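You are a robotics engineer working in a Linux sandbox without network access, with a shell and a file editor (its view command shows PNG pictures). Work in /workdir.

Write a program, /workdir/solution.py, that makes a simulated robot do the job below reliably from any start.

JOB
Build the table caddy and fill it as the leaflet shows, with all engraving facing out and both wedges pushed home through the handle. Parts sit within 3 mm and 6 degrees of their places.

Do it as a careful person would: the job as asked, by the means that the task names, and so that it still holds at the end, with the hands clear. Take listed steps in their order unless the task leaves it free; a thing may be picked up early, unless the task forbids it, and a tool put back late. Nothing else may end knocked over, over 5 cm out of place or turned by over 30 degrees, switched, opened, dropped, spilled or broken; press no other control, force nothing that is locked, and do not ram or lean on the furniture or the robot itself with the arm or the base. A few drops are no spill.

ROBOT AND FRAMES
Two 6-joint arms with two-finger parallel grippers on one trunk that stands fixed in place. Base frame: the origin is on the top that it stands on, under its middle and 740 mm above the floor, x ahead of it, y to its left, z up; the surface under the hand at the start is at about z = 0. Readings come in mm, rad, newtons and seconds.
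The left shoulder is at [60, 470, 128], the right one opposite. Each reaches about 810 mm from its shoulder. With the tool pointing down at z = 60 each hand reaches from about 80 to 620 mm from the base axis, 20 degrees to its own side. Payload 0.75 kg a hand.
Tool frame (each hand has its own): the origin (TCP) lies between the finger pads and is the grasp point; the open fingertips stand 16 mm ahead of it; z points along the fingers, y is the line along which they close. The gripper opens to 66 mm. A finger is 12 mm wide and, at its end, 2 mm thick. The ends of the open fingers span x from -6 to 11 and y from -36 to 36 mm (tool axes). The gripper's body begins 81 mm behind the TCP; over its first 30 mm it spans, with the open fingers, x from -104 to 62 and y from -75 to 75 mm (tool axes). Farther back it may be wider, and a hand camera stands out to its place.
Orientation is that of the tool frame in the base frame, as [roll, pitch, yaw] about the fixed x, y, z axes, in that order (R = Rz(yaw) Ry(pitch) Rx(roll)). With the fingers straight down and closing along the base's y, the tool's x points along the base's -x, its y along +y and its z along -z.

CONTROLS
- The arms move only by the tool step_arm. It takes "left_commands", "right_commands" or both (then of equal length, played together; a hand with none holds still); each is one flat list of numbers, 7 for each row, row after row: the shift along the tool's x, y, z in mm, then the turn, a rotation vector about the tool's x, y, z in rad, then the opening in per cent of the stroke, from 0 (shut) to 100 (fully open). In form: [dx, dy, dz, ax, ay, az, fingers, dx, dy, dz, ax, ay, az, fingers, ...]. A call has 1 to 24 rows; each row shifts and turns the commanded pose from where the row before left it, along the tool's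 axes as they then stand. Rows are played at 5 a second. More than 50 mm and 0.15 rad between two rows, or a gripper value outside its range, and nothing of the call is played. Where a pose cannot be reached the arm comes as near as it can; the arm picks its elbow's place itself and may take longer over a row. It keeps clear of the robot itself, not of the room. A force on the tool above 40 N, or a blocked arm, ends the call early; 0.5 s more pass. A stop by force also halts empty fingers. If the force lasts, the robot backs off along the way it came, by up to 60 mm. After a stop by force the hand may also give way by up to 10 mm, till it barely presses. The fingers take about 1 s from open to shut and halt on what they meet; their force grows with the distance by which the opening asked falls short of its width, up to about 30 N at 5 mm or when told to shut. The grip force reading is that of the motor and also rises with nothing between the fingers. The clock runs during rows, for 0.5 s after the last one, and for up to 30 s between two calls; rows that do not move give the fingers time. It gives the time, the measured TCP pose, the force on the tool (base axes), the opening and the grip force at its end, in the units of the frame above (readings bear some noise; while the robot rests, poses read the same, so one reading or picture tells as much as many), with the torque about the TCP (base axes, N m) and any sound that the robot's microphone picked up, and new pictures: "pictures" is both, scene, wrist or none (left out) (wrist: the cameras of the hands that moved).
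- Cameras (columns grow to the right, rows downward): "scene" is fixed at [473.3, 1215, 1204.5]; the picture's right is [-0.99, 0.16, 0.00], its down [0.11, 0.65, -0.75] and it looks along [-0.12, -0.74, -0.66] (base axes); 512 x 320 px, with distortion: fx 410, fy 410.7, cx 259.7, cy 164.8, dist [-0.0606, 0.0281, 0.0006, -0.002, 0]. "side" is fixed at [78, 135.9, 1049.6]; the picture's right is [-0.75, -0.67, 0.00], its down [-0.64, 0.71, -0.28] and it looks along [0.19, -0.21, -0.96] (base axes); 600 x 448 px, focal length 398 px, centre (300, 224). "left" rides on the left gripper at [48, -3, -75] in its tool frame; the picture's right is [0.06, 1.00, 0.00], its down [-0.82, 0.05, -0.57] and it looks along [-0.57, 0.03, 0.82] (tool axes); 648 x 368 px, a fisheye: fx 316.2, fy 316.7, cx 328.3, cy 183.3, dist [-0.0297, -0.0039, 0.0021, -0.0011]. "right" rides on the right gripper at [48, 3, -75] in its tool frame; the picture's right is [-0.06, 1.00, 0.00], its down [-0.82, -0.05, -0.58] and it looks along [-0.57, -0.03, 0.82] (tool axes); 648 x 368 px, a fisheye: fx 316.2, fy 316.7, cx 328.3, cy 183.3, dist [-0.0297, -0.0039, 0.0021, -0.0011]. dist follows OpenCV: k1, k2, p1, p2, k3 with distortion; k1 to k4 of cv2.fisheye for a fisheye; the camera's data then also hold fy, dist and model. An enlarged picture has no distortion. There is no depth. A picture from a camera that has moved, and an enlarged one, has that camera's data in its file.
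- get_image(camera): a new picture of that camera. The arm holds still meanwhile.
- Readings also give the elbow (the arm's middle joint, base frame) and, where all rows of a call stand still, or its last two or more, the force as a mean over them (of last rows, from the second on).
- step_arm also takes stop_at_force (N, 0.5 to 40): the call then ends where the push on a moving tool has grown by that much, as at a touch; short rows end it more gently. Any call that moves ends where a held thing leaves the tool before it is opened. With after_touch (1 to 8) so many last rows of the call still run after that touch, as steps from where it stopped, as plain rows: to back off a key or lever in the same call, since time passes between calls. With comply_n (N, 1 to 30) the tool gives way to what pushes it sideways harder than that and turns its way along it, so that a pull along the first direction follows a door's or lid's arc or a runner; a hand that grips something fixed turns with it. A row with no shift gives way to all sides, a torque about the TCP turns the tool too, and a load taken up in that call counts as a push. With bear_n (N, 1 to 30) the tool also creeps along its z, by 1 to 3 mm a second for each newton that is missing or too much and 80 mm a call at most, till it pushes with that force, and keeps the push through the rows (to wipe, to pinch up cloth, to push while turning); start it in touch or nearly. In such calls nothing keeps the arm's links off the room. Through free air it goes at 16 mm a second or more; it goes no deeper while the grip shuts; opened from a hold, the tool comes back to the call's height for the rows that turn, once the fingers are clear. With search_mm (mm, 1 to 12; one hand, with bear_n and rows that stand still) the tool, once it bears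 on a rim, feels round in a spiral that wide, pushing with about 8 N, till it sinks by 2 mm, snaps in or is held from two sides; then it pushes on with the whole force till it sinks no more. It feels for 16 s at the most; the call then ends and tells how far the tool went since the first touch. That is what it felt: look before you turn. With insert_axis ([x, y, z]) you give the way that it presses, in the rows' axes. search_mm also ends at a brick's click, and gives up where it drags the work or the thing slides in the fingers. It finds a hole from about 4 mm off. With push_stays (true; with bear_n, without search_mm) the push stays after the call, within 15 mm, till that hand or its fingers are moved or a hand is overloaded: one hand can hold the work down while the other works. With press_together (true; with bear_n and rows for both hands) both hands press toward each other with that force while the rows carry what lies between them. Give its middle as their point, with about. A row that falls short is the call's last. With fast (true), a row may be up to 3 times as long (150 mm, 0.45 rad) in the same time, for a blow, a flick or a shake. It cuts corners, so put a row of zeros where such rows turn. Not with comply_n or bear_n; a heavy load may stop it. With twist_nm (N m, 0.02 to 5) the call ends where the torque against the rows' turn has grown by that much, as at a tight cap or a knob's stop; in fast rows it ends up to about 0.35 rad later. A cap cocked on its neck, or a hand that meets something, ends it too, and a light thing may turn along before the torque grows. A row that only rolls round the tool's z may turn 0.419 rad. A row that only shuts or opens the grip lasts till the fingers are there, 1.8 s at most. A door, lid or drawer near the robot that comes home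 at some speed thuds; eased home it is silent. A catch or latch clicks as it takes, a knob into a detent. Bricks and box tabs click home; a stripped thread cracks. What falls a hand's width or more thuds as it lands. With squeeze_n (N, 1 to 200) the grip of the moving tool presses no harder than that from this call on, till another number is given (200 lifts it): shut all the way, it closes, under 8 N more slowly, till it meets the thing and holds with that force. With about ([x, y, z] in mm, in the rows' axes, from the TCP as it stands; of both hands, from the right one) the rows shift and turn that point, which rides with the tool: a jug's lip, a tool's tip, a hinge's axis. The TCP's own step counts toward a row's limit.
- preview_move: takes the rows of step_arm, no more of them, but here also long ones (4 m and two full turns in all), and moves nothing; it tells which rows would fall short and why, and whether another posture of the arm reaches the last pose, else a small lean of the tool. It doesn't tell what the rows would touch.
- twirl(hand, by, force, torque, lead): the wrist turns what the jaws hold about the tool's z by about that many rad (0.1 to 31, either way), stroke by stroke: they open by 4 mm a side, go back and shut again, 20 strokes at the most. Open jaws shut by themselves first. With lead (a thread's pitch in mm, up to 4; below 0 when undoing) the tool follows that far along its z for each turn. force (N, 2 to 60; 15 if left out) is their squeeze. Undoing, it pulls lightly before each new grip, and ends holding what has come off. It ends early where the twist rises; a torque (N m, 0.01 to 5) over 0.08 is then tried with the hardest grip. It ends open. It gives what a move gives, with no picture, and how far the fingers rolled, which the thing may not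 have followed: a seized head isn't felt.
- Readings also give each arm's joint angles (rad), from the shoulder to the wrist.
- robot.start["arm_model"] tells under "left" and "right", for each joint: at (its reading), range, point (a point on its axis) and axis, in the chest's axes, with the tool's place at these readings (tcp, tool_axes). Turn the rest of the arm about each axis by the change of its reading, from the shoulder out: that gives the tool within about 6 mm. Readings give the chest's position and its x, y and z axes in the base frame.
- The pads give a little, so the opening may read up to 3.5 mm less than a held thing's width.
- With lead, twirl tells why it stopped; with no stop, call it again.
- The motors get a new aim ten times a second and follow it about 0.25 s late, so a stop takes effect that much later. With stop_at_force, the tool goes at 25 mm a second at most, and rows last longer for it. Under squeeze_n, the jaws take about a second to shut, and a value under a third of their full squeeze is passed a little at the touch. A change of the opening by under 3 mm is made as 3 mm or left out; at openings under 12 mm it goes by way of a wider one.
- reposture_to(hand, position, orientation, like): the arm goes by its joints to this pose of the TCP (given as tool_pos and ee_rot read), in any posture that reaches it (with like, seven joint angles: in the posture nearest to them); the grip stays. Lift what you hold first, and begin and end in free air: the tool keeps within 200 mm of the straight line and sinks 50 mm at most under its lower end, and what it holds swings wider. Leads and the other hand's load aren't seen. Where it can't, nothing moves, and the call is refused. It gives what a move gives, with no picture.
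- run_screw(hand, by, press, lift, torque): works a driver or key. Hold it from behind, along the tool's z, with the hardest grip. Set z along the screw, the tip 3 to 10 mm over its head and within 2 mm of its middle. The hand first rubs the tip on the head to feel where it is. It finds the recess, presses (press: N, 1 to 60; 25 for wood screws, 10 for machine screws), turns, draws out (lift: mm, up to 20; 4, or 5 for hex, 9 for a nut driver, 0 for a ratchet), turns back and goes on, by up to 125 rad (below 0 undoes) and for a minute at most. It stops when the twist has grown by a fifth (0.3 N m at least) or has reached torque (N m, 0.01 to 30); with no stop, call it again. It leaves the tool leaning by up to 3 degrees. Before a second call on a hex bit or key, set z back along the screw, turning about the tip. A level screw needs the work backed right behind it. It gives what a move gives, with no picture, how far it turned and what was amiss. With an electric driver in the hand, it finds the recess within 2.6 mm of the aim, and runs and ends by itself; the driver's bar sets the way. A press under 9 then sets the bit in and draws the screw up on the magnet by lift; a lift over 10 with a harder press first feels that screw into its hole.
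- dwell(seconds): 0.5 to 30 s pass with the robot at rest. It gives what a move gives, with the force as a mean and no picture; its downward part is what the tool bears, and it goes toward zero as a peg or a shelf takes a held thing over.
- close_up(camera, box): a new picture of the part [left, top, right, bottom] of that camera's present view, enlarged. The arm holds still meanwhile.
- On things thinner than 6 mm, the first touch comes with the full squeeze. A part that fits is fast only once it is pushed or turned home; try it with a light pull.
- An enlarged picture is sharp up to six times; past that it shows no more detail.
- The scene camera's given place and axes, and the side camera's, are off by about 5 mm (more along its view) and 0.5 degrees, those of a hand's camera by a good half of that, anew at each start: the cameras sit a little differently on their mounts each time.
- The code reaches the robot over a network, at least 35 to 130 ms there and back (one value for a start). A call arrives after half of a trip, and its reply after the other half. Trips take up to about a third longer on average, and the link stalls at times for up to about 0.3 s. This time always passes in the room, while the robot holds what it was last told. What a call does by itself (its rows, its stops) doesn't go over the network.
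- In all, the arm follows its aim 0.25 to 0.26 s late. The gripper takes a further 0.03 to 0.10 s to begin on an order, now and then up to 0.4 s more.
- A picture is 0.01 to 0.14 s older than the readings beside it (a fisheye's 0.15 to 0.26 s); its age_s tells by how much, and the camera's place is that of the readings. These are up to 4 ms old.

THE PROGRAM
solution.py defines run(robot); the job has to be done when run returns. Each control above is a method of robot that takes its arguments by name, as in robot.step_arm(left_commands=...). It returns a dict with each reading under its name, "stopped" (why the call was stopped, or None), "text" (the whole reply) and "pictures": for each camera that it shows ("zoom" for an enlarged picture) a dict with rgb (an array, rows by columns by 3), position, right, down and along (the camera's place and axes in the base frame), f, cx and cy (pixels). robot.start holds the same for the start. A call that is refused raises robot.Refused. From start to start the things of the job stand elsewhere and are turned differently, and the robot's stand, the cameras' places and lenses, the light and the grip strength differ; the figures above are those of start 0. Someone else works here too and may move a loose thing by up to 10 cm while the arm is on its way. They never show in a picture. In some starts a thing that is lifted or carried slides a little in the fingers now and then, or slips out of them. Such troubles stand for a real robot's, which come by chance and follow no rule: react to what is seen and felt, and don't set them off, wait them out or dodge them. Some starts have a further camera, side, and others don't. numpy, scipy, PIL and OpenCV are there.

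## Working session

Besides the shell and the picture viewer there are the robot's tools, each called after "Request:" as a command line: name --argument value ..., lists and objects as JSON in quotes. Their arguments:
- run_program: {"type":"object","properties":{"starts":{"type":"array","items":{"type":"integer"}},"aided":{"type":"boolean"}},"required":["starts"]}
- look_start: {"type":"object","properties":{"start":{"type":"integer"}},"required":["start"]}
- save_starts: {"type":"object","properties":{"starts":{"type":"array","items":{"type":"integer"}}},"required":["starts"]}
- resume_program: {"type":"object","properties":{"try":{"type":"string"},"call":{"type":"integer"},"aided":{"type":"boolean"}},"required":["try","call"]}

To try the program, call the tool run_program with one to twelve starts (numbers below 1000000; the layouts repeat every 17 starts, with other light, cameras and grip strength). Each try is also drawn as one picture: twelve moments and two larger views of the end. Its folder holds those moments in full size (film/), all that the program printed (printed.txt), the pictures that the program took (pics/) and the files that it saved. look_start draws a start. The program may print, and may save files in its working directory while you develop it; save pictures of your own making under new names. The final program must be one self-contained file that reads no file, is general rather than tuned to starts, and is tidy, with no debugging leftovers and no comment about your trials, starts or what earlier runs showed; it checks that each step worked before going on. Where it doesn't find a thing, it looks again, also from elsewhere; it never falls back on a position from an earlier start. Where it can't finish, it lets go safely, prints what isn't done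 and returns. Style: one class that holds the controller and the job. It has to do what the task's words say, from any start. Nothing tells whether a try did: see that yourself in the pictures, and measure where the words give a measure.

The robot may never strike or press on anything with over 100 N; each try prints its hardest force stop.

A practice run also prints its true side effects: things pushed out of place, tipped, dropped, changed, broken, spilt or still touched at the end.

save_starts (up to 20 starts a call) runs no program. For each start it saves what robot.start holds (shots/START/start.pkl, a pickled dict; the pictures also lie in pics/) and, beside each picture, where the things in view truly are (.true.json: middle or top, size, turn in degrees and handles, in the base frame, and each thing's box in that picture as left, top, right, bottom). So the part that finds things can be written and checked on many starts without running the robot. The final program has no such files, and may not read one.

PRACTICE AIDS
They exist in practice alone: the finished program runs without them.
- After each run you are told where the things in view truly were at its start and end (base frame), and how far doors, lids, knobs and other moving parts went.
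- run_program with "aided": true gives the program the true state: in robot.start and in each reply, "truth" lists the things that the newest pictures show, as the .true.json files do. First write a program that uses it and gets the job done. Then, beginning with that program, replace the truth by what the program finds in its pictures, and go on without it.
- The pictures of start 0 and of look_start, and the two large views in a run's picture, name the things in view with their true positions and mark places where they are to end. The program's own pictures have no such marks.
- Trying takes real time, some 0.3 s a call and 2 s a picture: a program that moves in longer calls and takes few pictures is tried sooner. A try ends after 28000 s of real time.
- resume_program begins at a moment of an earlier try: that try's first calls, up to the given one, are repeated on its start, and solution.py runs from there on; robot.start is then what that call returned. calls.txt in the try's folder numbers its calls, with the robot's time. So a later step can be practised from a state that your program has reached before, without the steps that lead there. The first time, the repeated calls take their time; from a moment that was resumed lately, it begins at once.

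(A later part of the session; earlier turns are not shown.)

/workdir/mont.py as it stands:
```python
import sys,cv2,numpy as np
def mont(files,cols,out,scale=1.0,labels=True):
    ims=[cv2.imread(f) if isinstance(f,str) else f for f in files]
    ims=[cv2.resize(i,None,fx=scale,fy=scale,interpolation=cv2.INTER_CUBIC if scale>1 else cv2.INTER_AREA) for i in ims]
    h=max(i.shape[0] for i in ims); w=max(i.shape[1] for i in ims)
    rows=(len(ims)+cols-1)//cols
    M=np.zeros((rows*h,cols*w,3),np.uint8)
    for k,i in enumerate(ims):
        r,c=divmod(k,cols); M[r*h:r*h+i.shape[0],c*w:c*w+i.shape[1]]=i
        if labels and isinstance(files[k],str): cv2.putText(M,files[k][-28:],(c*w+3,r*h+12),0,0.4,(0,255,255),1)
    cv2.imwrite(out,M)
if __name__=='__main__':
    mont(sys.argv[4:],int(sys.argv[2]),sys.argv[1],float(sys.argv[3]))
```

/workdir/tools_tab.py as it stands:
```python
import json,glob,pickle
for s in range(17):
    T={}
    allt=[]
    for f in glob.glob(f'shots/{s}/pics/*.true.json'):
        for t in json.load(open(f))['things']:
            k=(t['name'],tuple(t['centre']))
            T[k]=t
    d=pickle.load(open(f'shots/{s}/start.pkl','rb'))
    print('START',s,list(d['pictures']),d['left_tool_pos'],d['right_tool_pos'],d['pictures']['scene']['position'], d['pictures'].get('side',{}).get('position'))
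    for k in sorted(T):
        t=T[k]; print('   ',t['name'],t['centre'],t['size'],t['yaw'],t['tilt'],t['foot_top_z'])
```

View /workdir/v/a.png

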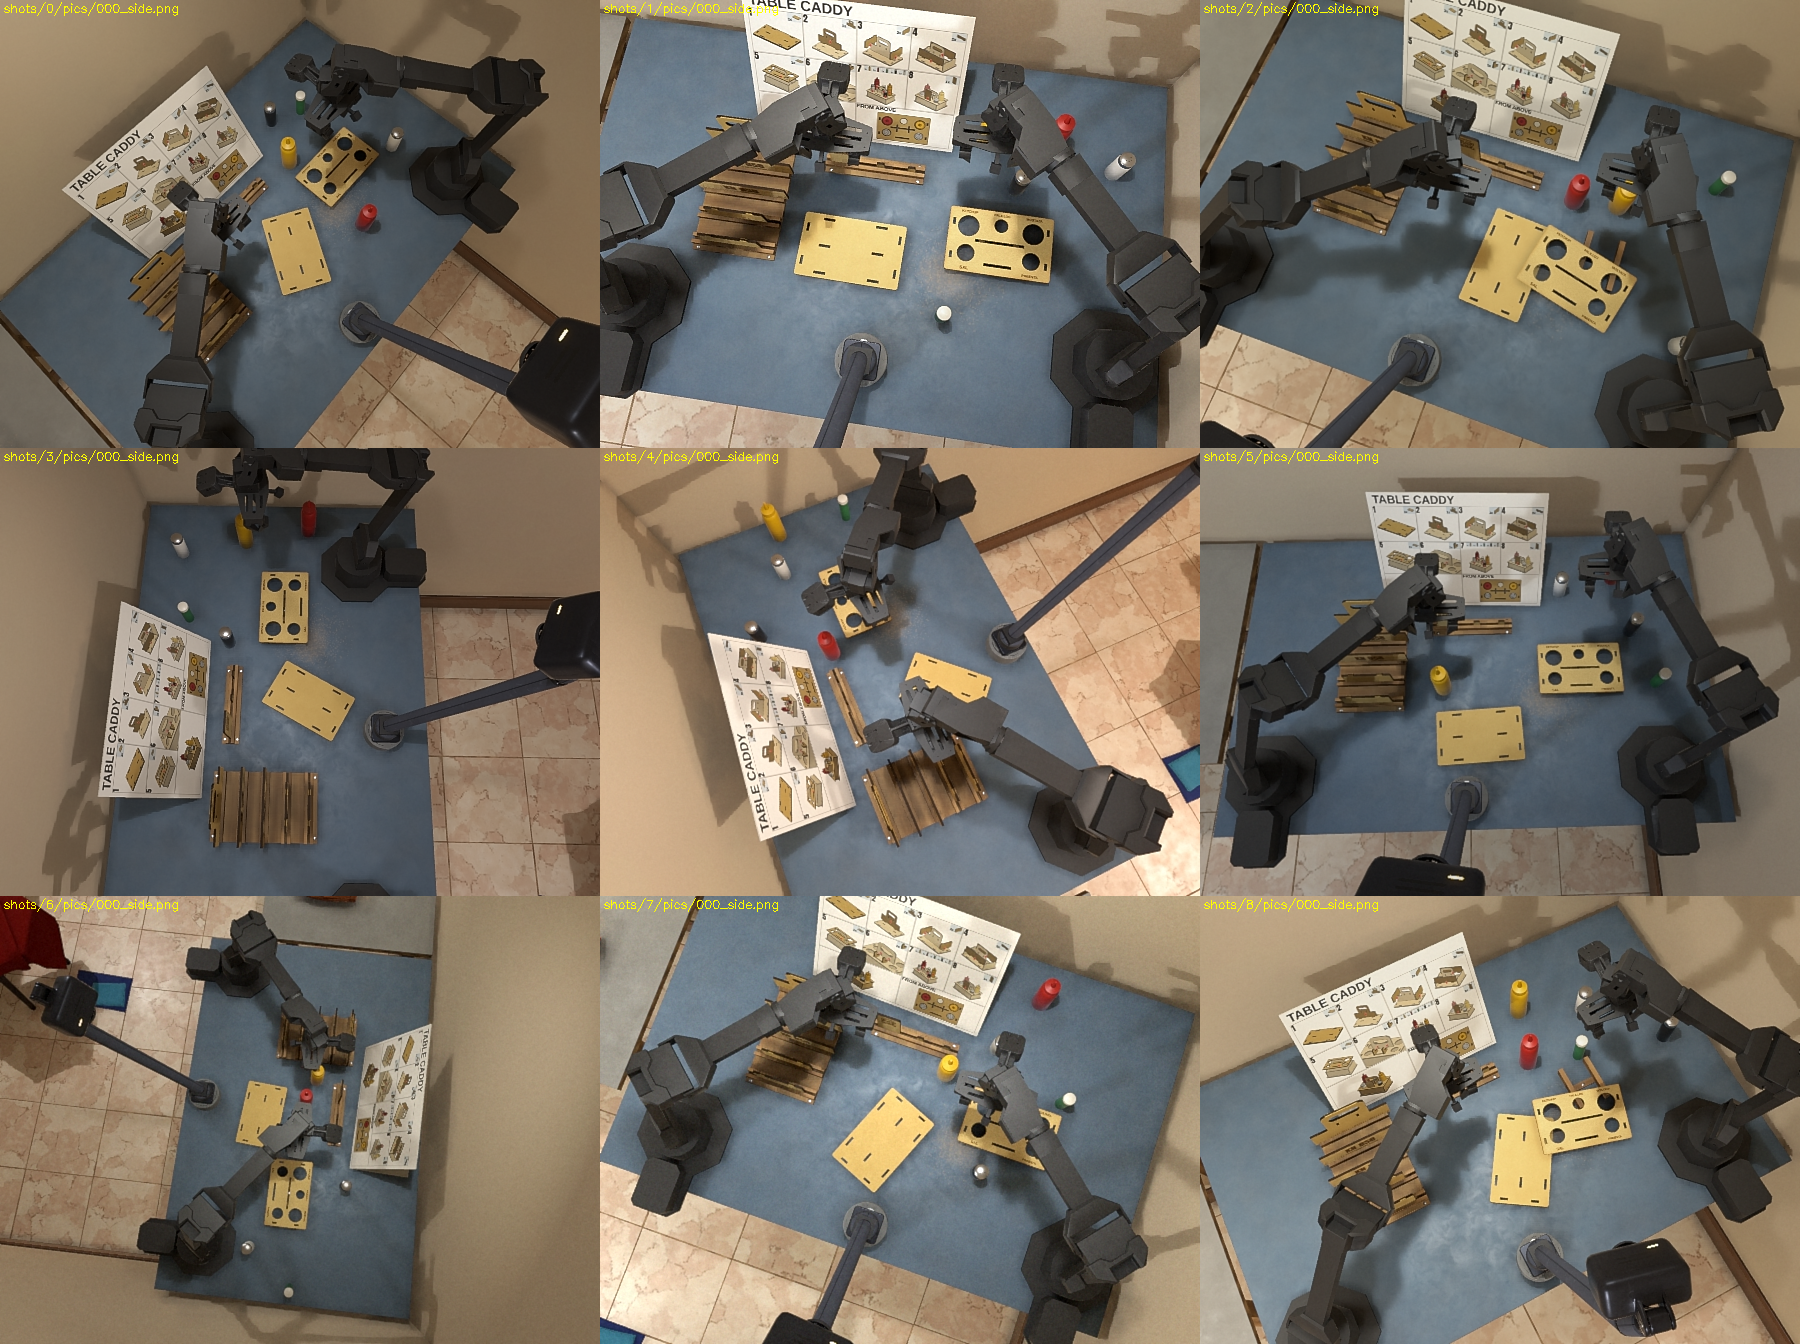

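View /workdir/v/b.png

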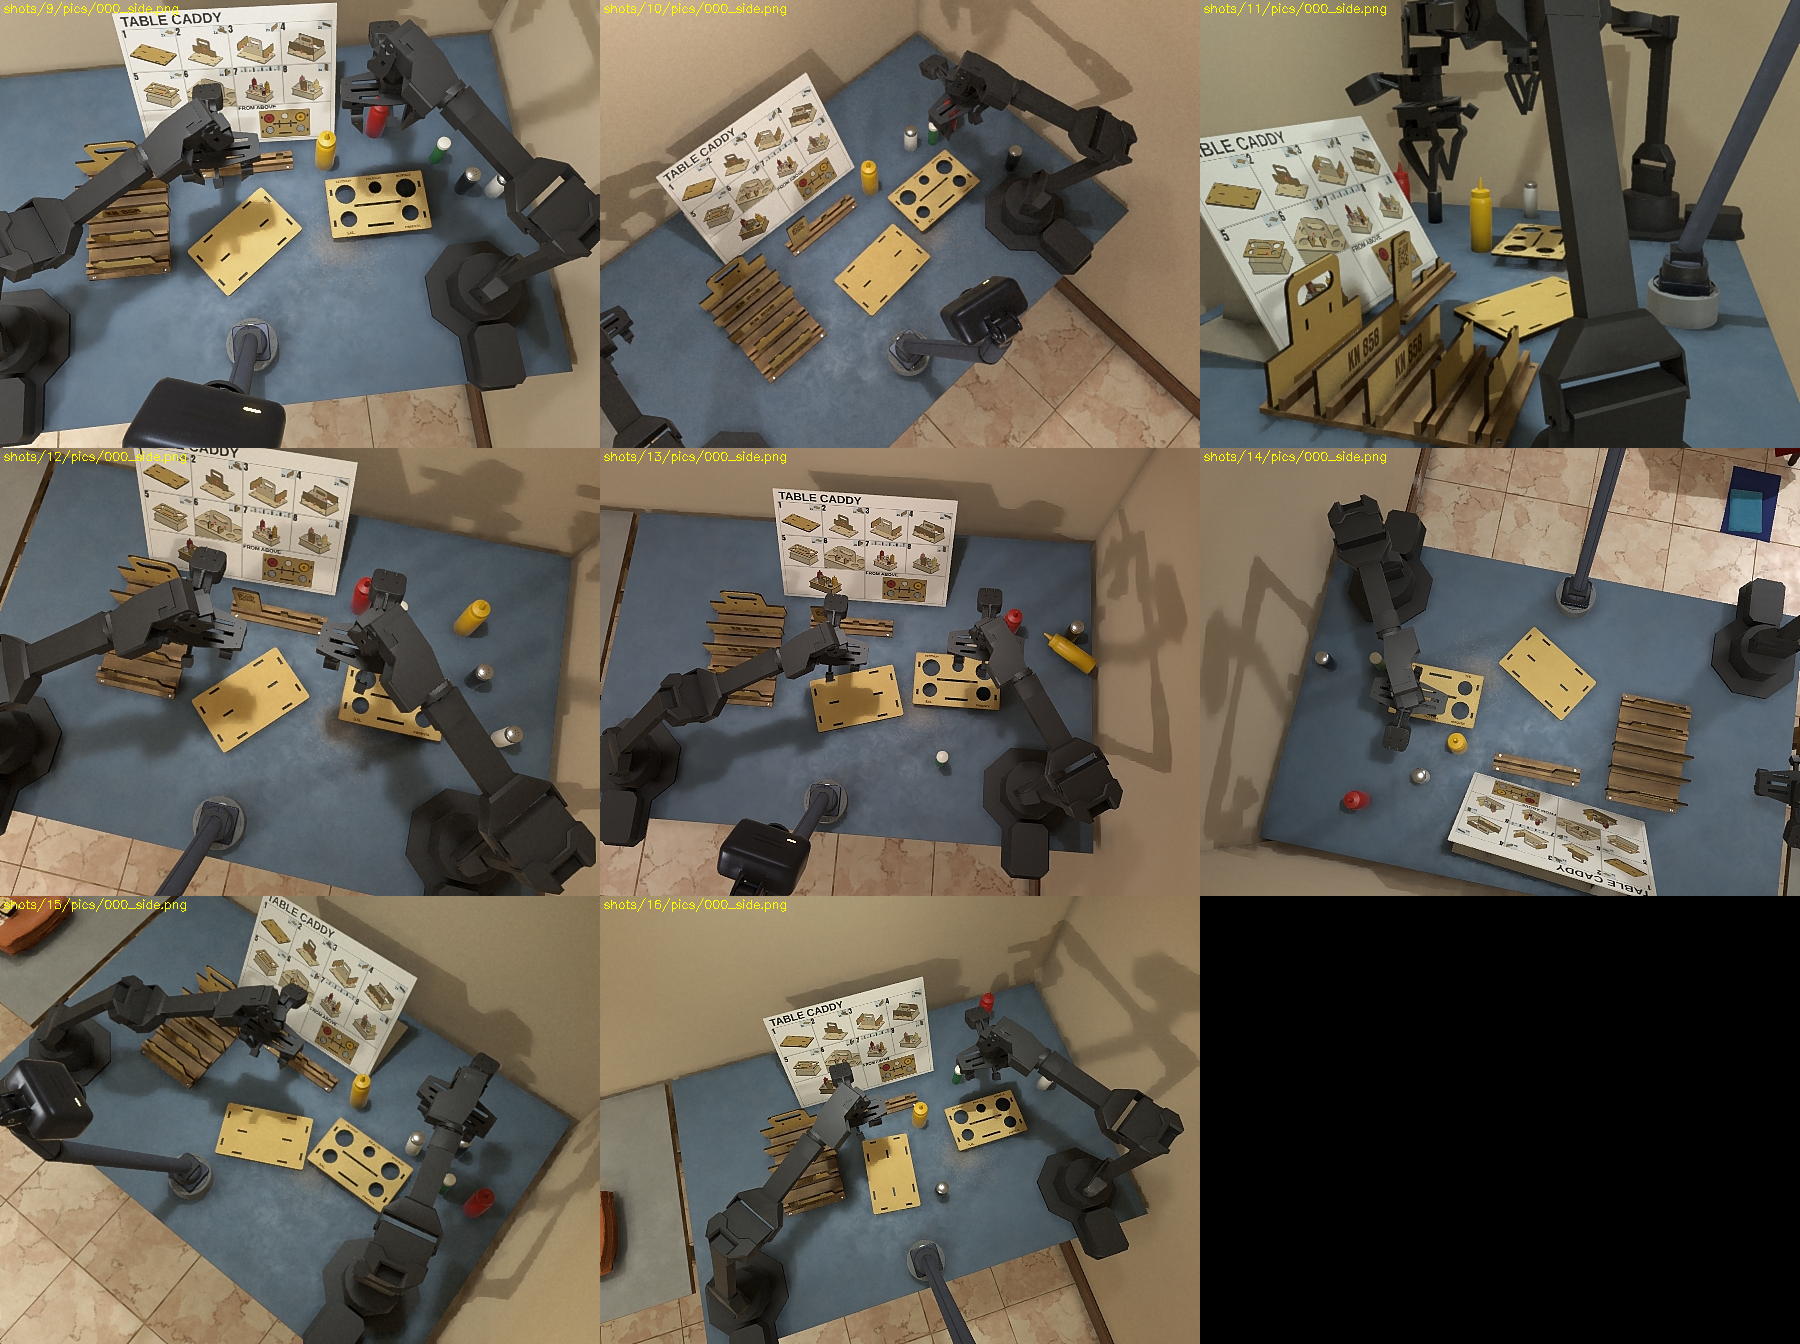

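View /workdir/v/c.png

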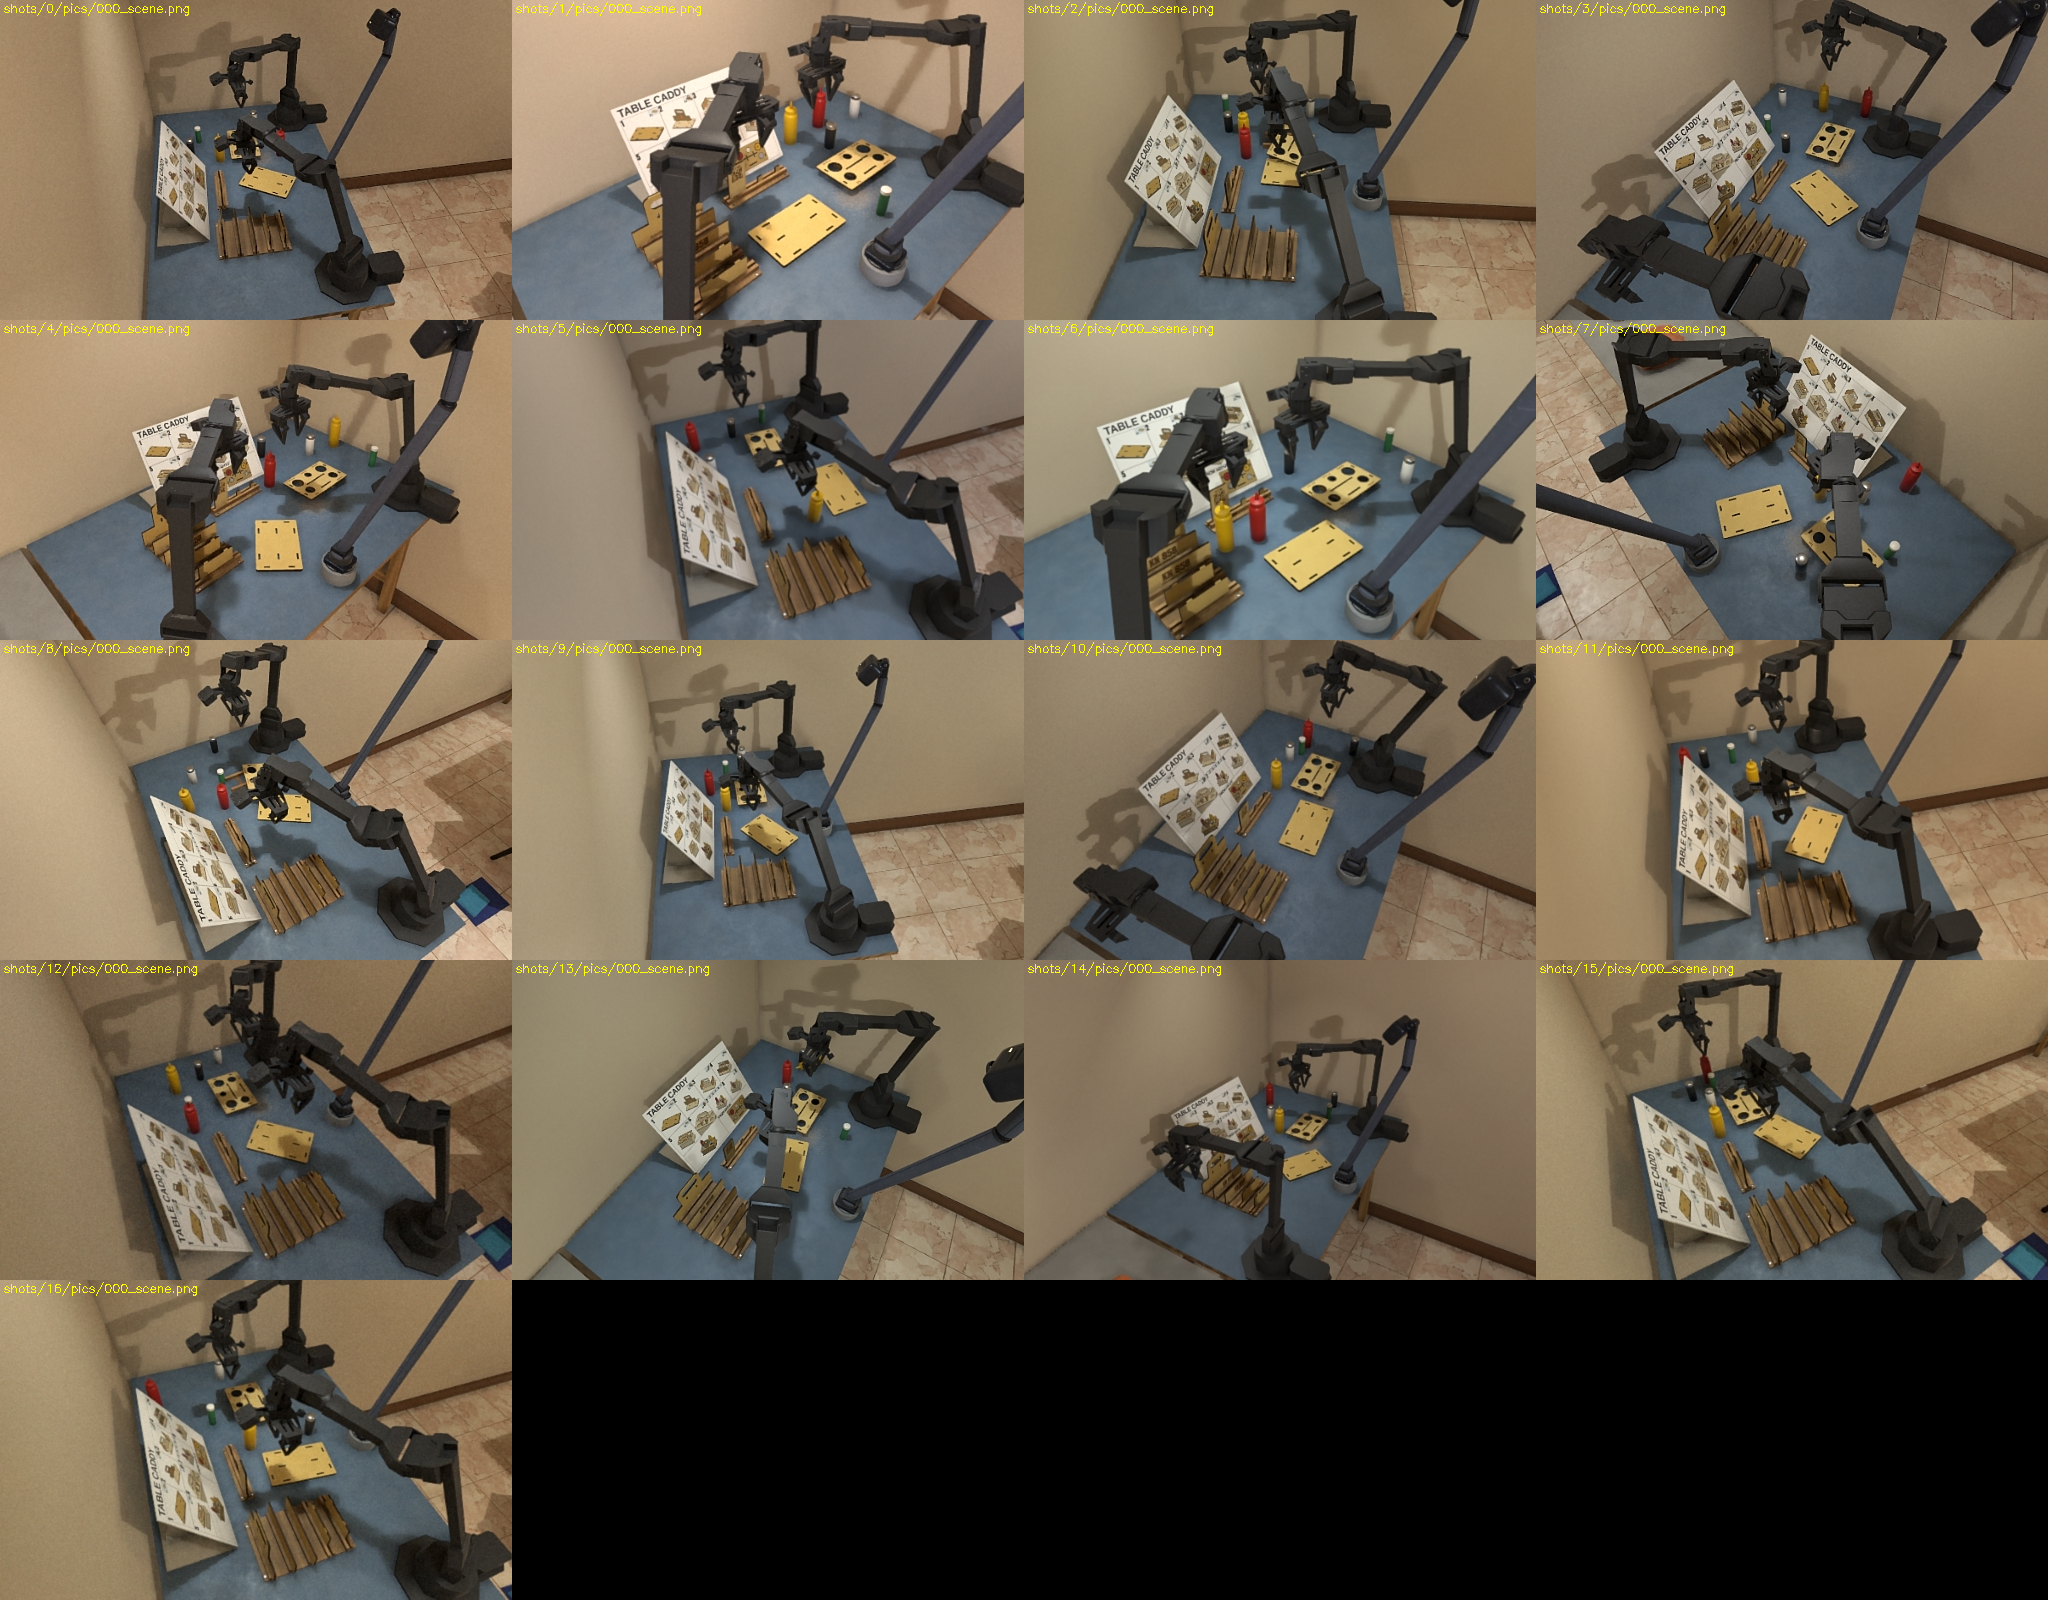

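```bash
cd /workdir; cat > solution.py <<'E'
import numpy as np, cv2
from scipy.spatial.transform import Rotation as Rot
def run(robot):
    print([k for k in robot.start])
    print(robot.start.get('truth'))
    def go(h,p,R,st):
        p0=np.array(st[h+'_tool_pos']); R0=Rot.from_euler('xyz',st[h+'_ee_rot']).as_matrix()
        rv=Rot.from_matrix(R0.T@R).as_rotvec()
        n=int(max(np.linalg.norm(p-p0)/40,np.linalg.norm(rv)/0.12))+1
        rows=[]
        for i in range(n):
            Ri=R0@Rot.from_rotvec(rv*i/n).as_matrix()
            rows+=list(Ri.T@(p-p0)/n)+list(rv/n)+[100]
        return robot.step_arm(**{h+'_commands':[float(x) for x in rows]})
    D=np.diag([-1.,1,-1])
    r=go('left',np.array([300,480,300.]),D,robot.start)
    print(r['text']); print(list(r))
    r=go('right',np.array([300,-480,300.]),D,r)
    r=robot.get_image(camera='side')
    print(r['text'])
    for box in ([170,35,270,110],[260,40,360,115],[170,90,270,165],[260,90,360,165],[170,35,360,165]):
        r=robot.close_up(camera='side',box=box)
        z=r['pictures']['zoom']
        print(r['text'],{a:(b if a!='rgb' else b.shape) for a,b in z.items()})
E
```

```text
(no output)
```

Request:
run_program --starts '[13]' --aided true

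```text
start 13: the program ran to its end; ended at 5 s after 8 calls; force stops 0; side effects: none; picture: runs/002_start13/film.png
truly, at the start (base frame, mm): caddy base middle [256.0, -44.0, 5.0], turned 106.0 degrees; caddy end wall middle [240.0, 245.0, 40.0], turned -90.0 degrees; engraved caddy wall middle [350.0, 245.0, 37.0], turned -90.0 degrees; caddy end wall middle [295.0, 245.0, 40.0], turned -90.0 degrees; engraved caddy wall middle [405.0, 245.0, 37.0], turned -90.0 degrees; caddy handle middle [460.0, 245.0, 75.0], turned -90.0 degrees; ketchup bottle middle [459.0, -411.0, 73.0], turned 154.0 degrees; mustard bottle middle [417.0, -564.0, 21.0], turned 146.0 degrees; salt shaker middle [415.0, -329.0, 44.0], turned -177.0 degrees; pepper shaker middle [459.0, -570.0, 44.0], turned -15.0 degrees; toothpick dispenser middle [116.0, -261.0, 44.0], turned -95.0 degrees; caddy deck middle [315.0, -290.0, 23.0], turned -90.0 degrees; caddy wedge middle [445.0, -37.0, 24.0], turned -90.0 degrees; caddy wedge middle [445.0, -102.0, 24.0], turned -90.0 degrees; menu plaque middle [445.0, 50.0, 64.0], turned -90.0 degrees; caddy leaflet middle [613.0, -41.0, 133.0], turned -90.0 degrees
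truly, at the end (base frame, mm): caddy base middle [256.0, -44.0, 5.0], turned 106.0 degrees; caddy end wall middle [240.0, 245.0, 40.0], turned -90.0 degrees; engraved caddy wall middle [350.0, 245.0, 37.0], turned -90.0 degrees; caddy end wall middle [295.0, 245.0, 40.0], turned -90.0 degrees; engraved caddy wall middle [405.0, 245.0, 37.0], turned -90.0 degrees; caddy handle middle [460.0, 245.0, 75.0], turned -90.0 degrees; ketchup bottle middle [459.0, -411.0, 73.0], turned 154.0 degrees; mustard bottle middle [417.0, -564.0, 21.0], turned 146.0 degrees; salt shaker middle [415.0, -329.0, 44.0], turned -177.0 degrees; pepper shaker middle [459.0, -570.0, 44.0], turned -15.0 degrees; toothpick dispenser middle [116.0, -261.0, 44.0], turned -95.0 degrees; caddy deck middle [315.0, -290.0, 23.0], turned -90.0 degrees; caddy wedge middle [445.0, -37.0, 24.0], turned -90.0 degrees; caddy wedge middle [445.0, -102.0, 24.0], turned -90.0 degrees; menu plaque middle [445.0, 50.0, 64.0], turned -90.0 degrees
eft_joint angles: [-0.068, -0.365, 0.0, 1.719, 0.023, 1.805, -0.065]
left_elbow: [9.0, 466.1, 429.9]
right_tool_pos: [305.7, -322.8, 242.1]
right_ee_rot: [-3.131, -0.016, -3.138]
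right_wrist_force: [0.5, -0.3, -0.8]
right_torque: [0.01, -0.01, 0.01]
right_opening: 66.0
right_gripper_force: 0.0
right_joint angles: [0.541, -0.229, 0.0, 1.772, 0.0, 1.616, 0.536]
right_elbow: [52.0, -475.0, 433.9]
left joints allow a turn about the tool's z of: [2.967, -2.967]
chest position: [0.0, 0.2, 127.8]
chest axes: [[1.0, 0.0, 0.0], [0.0, 1.0, 0.0], [0.0, 0.0, 1.0]]
['stopped', 'text', 'time', 'left_tool_pos', 'left_ee_rot', 'left_wrist_force', 'left_torque', 'left_opening', 'left_gripper_force', 'left_joint angles', 'left_elbow', 'right_tool_pos', 'right_ee_rot', 'right_wrist_force', 'right_torque', 'right_opening', 'right_gripper_force', 'right_joint angles', 'right_elbow', "left joints allow a turn about the tool's z of", 'chest position', 'chest axes', 'truth', 'pictures']
taken
5.97 times; it has an f, cx and cy of its own {'position': array([ -91.1, -178.5, 1484.4]), 'right': array([ 0.0777, -0.997 ,  0.    ]), 'down': array([-0.9599, -0.0748, -0.2701]), 'along': array([ 0.2693,  0.021 , -0.9628]), 'f': 3676.2, 'cx': 777.9, 'cy': 1129.0, 'age_s': 0.116, 'rgb': (448, 600, 3)}
5.97 times; it has an f, cx and cy of its own {'position': array([ -91.1, -178.5, 1484.4]), 'right': array([ 0.0777, -0.997 ,  0.    ]), 'down': array([-0.9599, -0.0748, -0.2701]), 'along': array([ 0.2693,  0.021 , -0.9628]), 'f': 3676.2, 'cx': 240.3, 'cy': 1099.1, 'age_s': 0.109, 'rgb': (448, 600, 3)}
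5.97 times; it has an f, cx and cy of its own {'position': array([ -91.1, -178.5, 1484.4]), 'right': array([ 0.0777, -0.997 ,  0.    ]), 'down': array([-0.9599, -0.0748, -0.2701]), 'along': array([ 0.2693,  0.021 , -0.9628]), 'f': 3676.2, 'cx': 777.9, 'cy': 800.4, 'age_s': 0.113, 'rgb': (448, 600, 3)}
5.97 times; it has an f, cx and cy of its own {'position': array([ -91.1, -178.5, 1484.4]), 'right': array([ 0.0777, -0.997 ,  0.    ]), 'down': array([-0.9599, -0.0748, -0.2701]), 'along': array([ 0.2693,  0.021 , -0.9628]), 'f': 3676.2, 'cx': 240.3, 'cy': 800.4, 'age_s': 0.106, 'rgb': (448, 600, 3)}
3.16 times; it has an f, cx and cy of its own {'position': array([ -91.1, -178.5, 1484.4]), 'right': array([ 0.0777, -0.997 ,  0.    ]), 'down': array([-0.9599, -0.0748, -0.2701]), 'along': array([ 0.2693,  0.021 , -0.9628]), 'f': 1943.5, 'cx': 410.5, 'cy': 615.6, 'age_s': 0.11, 'rgb': (448, 600, 3)}
```

```bash
cd /workdir; ls -R runs/002_start13 | head -50; cat runs/002_start13/calls.txt; head -c 3000 runs/002_start13/printed.txt; python3 mont.py v/a.png 2 1.4 $(ls runs/002_start13/pics/*zoom*.png | head -4)
```

```text
runs/002_start13:
calls.txt
film
film.png
pics
printed.txt
solution.py

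runs/002_start13/film:
00_0s.png
01_0s.png
02_0s.png
03_5s.png
04_5s.png
05_5s.png
06_5s.png
07_5s.png
08_5s.png
09_5s.png
10_5s.png
11_5s.png

runs/002_start13/pics:
000_left.json
000_left.png
000_right.json
000_right.png
000_scene.json
000_scene.png
000_side.json
000_side.png
003_side.json
003_side.png
004_zoom.json
004_zoom.png
005_zoom.json
005_zoom.png
006_zoom.json
006_zoom.png
007_zoom.json
007_zoom.png
009_zoom.json
009_zoom.png
1 3.2 s step_arm
2 4.8 s step_arm
3 4.8 s get_image
4 4.9 s close_up
5 4.9 s close_up
6 5.0 s close_up
7 5.1 s close_up
8 5.1 s close_up
['stopped', 'text', 'time', 'left_tool_pos', 'left_ee_rot', 'left_wrist_force', 'left_torque', 'left_opening', 'left_gripper_force', 'left_joint angles', 'left_elbow', 'right_tool_pos', 'right_ee_rot', 'right_wrist_force', 'right_torque', 'right_opening', 'right_gripper_force', 'right_joint angles', 'right_elbow', 'chest position', 'chest axes', 'truth', 'pictures', 'arm_model']
[{'name': 'caddy base', 'centre': [256.0, -44.0, 5.0], 'size': [212.0, 132.0, 10.0], 'yaw': 106.0, 'tilt': 0, 'foot_top_z': [0.0, 11.0]}, {'name': 'caddy end wall', 'centre': [240.0, 245.0, 40.0], 'size': [118.0, 64.0, 6.0], 'yaw': -90.0, 'tilt': 90, 'foot_top_z': [8.0, 72.0]}, {'name': 'engraved caddy wall', 'centre': [350.0, 245.0, 37.0], 'size': [185.0, 58.0, 6.0], 'yaw': -90.0, 'tilt': 90, 'foot_top_z': [8.0, 66.0]}, {'name': 'caddy end wall', 'centre': [295.0, 245.0, 40.0], 'size': [118.0, 64.0, 6.0], 'yaw': -90.0, 'tilt': 90, 'foot_top_z': [8.0, 72.0]}, {'name': 'engraved caddy wall', 'centre': [405.0, 245.0, 37.0], 'size': [185.0, 58.0, 6.0], 'yaw': -90.0, 'tilt': 90, 'foot_top_z': [8.0, 66.0]}, {'name': 'caddy handle', 'centre': [460.0, 245.0, 75.0], 'size': [185.0, 133.0, 6.0], 'yaw': -90.0, 'tilt': 90, 'foot_top_z': [8.0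, 141.0]}, {'name': 'ketchup bottle', 'centre': [459.0, -411.0, 73.0], 'size': [42.0, 42.0, 146.0], 'yaw': 154.0, 'tilt': 0, 'foot_top_z': [0.0, 146.0]}, {'name': 'mustard bottle', 'centre': [417.0, -564.0, 21.0], 'size': [42.0, 42.0, 146.0], 'yaw': 146.0, 'tilt': 90, 'foot_top_z': [-8.0, 50.0]}, {'name': 'salt shaker', 'centre': [415.0, -329.0, 44.0], 'size': [34.0, 34.0, 88.0], 'yaw': -177.0, 'tilt': 0, 'foot_top_z': [0.0, 88.0]}, {'name': 'pepper shaker', 'centre': [459.0, -570.0, 44.0], 'size': [34.0, 34.0, 88.0], 'yaw': -15.0, 'tilt': 0, 'foot_top_z': [0.0, 88.0]}, {'name': 'toothpick dispenser', 'centre': [116.0, -261.0, 44.0], 'size': [27.0, 27.0, 87.0], 'yaw': -95.0, 'tilt': 0, 'foot_top_z': [0.0, 87.0]}, {'name': 'caddy deck', 'centre': [315.0, -290.0, 23.0], 'size': [212.0, 132.0, 6.0], 'yaw': -90.0, 'tilt': 0, 'foot_top_z': [20.0, 26.0]}, {'name': 'caddy wedge', 'centre': [445.0, -37.0, 24.0], 'size': [36.0, 32.0, 6.0], 'yaw': -90.0, 'tilt': 90, 'foot_top_z': [8.0, 40.0]}, {'name': 'caddy wedge', 'centre': [445.0, -102.0, 24.0], 'size': [36.0, 32.0, 6.0], 'yaw': -90.0, 'tilt': 90, 'foot_top_z': [8.0, 40.0]}, {'name': 'menu plaque', 'centre': [445.0, 50.0, 64.0], 'size': [55.0, 112.0, 6.0], 'yaw': -90.0, 'tilt': 90, 'foot_top_z': [8.0, 120.0]}, {'name': 'caddy leaflet', 'centre': [613.0, -41.0, 133.0], 'size': [420.0, 193.0, 265.0], 'yaw': -90.0, 'tilt': 0, 'foot_top_z': [0.0, 265.0]}]
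time: 3.2
left_tool_pos: [298.2, 482.3, 294.6]
left_ee_rot: [-3.119, -0.014, 3.141]
left_wrist_force: [-0.8, 0.1, -3.1]
left_torque: [0.02, -0.05, 0.04]
left_opening: 66.0
left_gripper_force: 0.0
left_joint angles: [-0.068, -0.365, 0.0, 1.719, 0.023, 1.805, -0.065]
left_elbow: [9.0, 466.1, 429.9]
right_tool_pos: [305.7, -322.8, 242.1]
right_ee_rot: [-3.13
```

View /workdir/v/a.png

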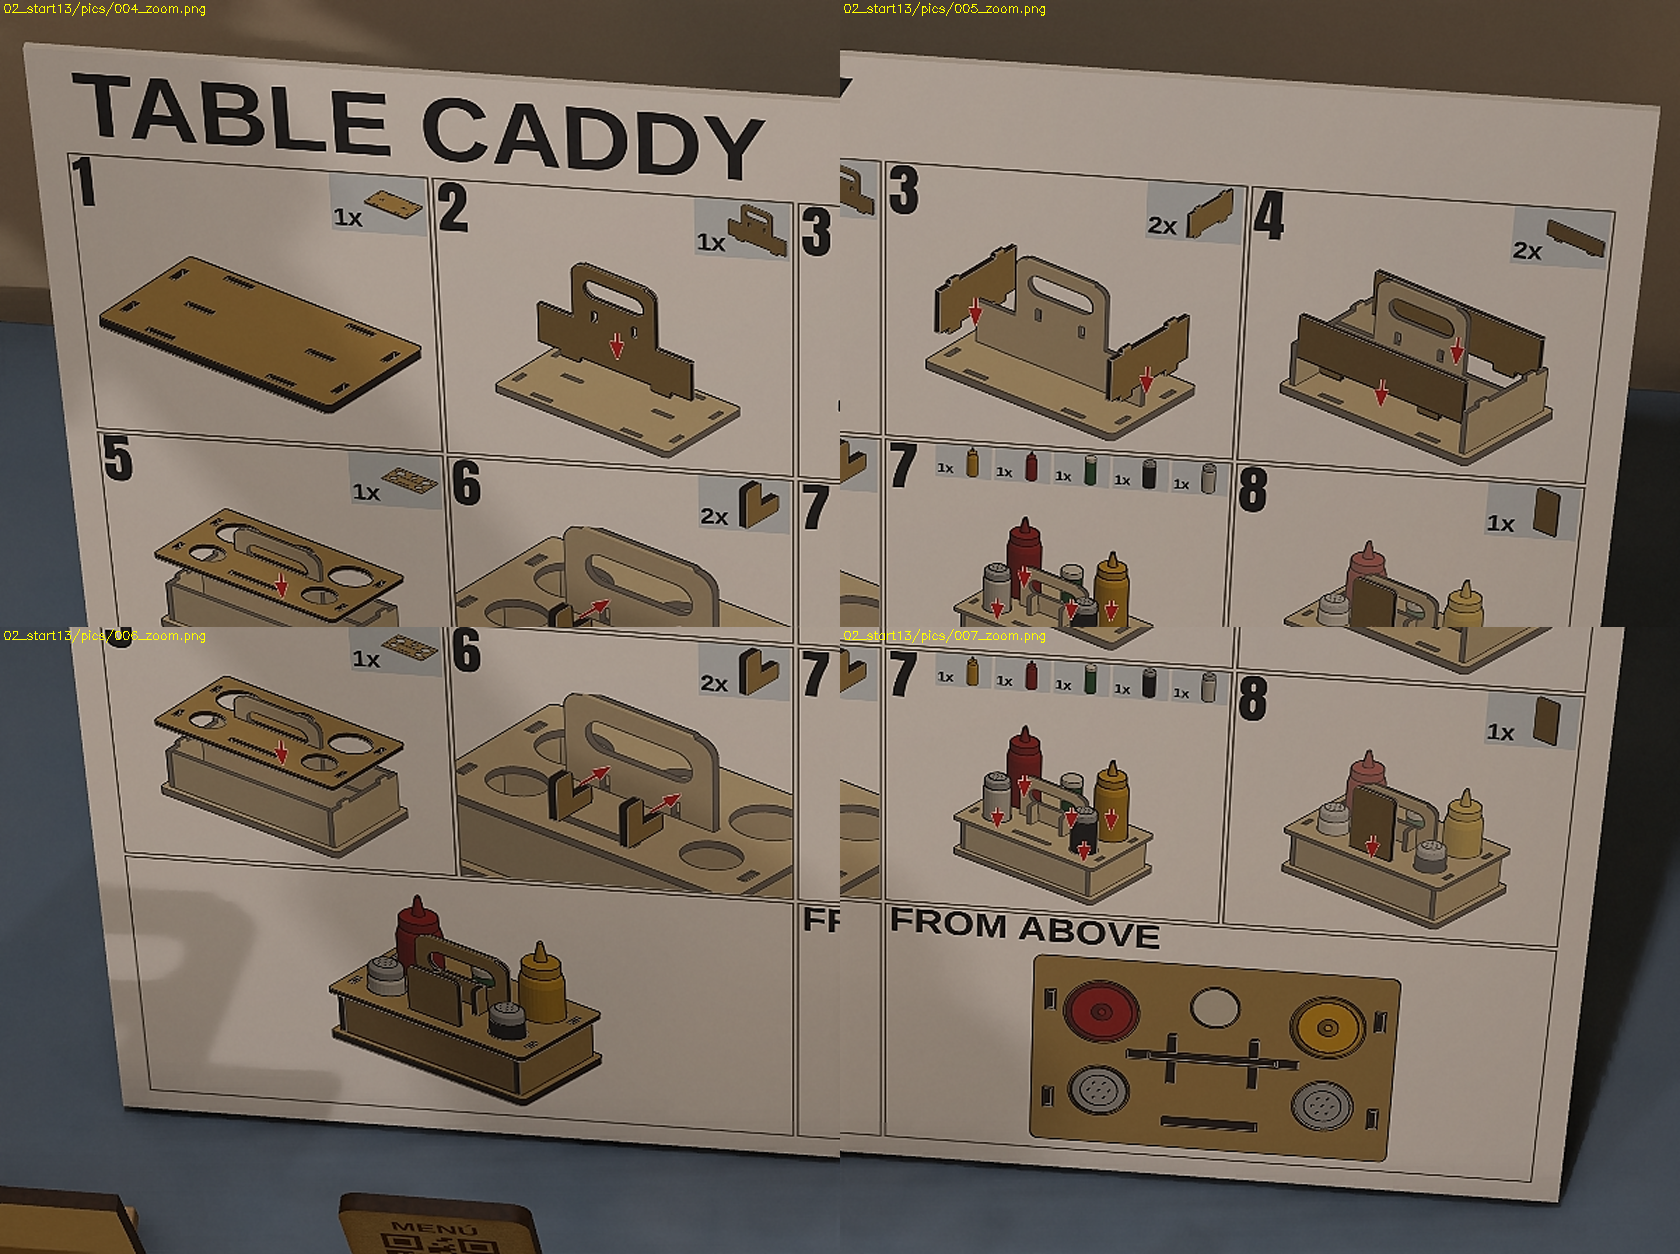

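View /workdir/runs/002_start13/film.png

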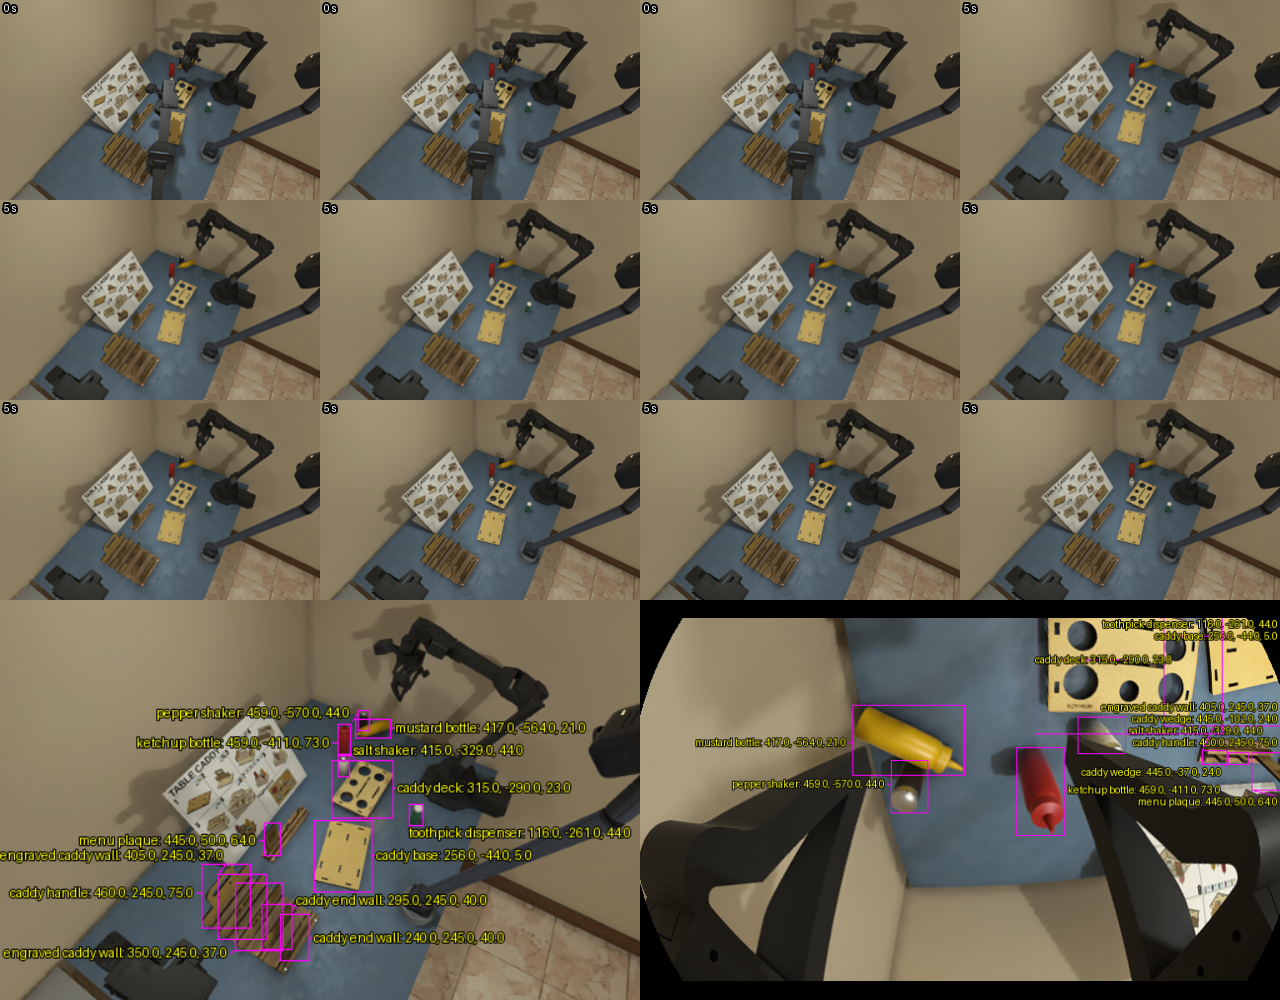

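```bash
cd /workdir
cat > xlib.py <<'E'
import numpy as np, cv2, pickle, time
from scipy.spatial.transform import Rotation as Rot
DOWN=np.diag([-1.,1,-1])
def rz(d): return Rot.from_euler('z',d,degrees=True).as_matrix()
def ry(d): return Rot.from_euler('y',d,degrees=True).as_matrix()
def rx(d): return Rot.from_euler('x',d,degrees=True).as_matrix()
class X:
    def __init__(s,robot):
        s.r=robot; s.st=robot.start; s.log=[]
        s.cmd={h:s.pose(h) for h in('left','right')}
        s.op={h:100 if s.st[h+'_opening']>60 else 0 for h in('left','right')}
    def pose(s,h): return np.array(s.st[h+'_tool_pos']),Rot.from_euler('xyz',s.st[h+'_ee_rot']).as_matrix()
    def go(s,h,p,R=None,op=None,v=40,hold=0,**kw):
        p0,R0=s.cmd[h]; p=np.array(p,float)
        if R is None: R=R0
        if op is not None: s.op[h]=op
        rv=Rot.from_matrix(R0.T@R).as_rotvec()
        n=int(max(np.linalg.norm(p-p0)/v,np.linalg.norm(rv)/0.12))+1
        rows=[]
        for i in range(n):
            Ri=R0@Rot.from_rotvec(rv*i/n).as_matrix()
            rows.append(list(Ri.T@(p-p0)/n)+list(rv/n)+[s.op[h]])
        rows+=[[0]*6+[s.op[h]]]*hold
        for i in range(0,len(rows),24):
            s.st=s.r.step_arm(**{h+'_commands':[float(x) for r in rows[i:i+24] for x in r]},**kw)
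            if s.st['stopped']: print('STOPPED',s.st['stopped']); break
        s.cmd[h]=(p,R)
        q,Q=s.pose(h)
        print(h,'cmd',np.round(p,1),'err',np.round(q-p,1),np.round(np.degrees(Rot.from_matrix(Q@R.T).as_rotvec()),2),'F',s.st[h+'_wrist_force'],'op',s.st[h+'_opening'],s.st[h+'_gripper_force'],'t',s.st['time'])
        return s.st
    def shot(s,cam,tag,box=None):
        r=s.r.get_image(camera=cam) if box is None else s.r.close_up(camera=cam,box=[float(b) for b in box])
        p=dict(r['pictures'][cam if box is None else 'zoom']); p['tag']=tag; p['cam']=cam; p['box']=box
        p['state']={k:v for k,v in s.st.items() if k not in('pictures','text')}
        p['truth']=r.get('truth')
        s.log.append(p); return p
    def save(s): pickle.dump(s.log,open('log.pkl','wb'))
E
cat > solution.py <<'E'
import sys,os
print(os.getcwd(),os.listdir('.'))
sys.path.insert(0,'/workdir')
from xlib import *
def run(robot):
    x=X(robot)
    x.go('right',[300,-480,300],DOWN)
    x.go('left',[300,480,300],DOWN)
    for i in range(3): x.go('left',[300,480,300],DOWN)
    for d in (1,2,3,4,5,6,7,8,6,4,2,0,-2,-4,-6): x.go('left',[300+d,480,300],DOWN)
    for d in (2,4,6,8,10,8,6,4,2,0,-2,-4,-6): x.go('left',[294,480+d,300],DOWN)
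    for d in (2,4,6,8,10,8,6,4,2,0,-2,-4,-6): x.go('left',[294,474,300+d],DOWN)
    print(x.st['text'])
    # side camera top views
    for tag,box in (('base',[205,205,305,285]),('deck',[305,195,405,270]),('rack',[95,135,195,210]),('rack2',[90,190,190,265]),('rack3',[200,140,300,215])):
        x.shot('side',tag,box)
    x.save()
E
```

```text
(no output)
```

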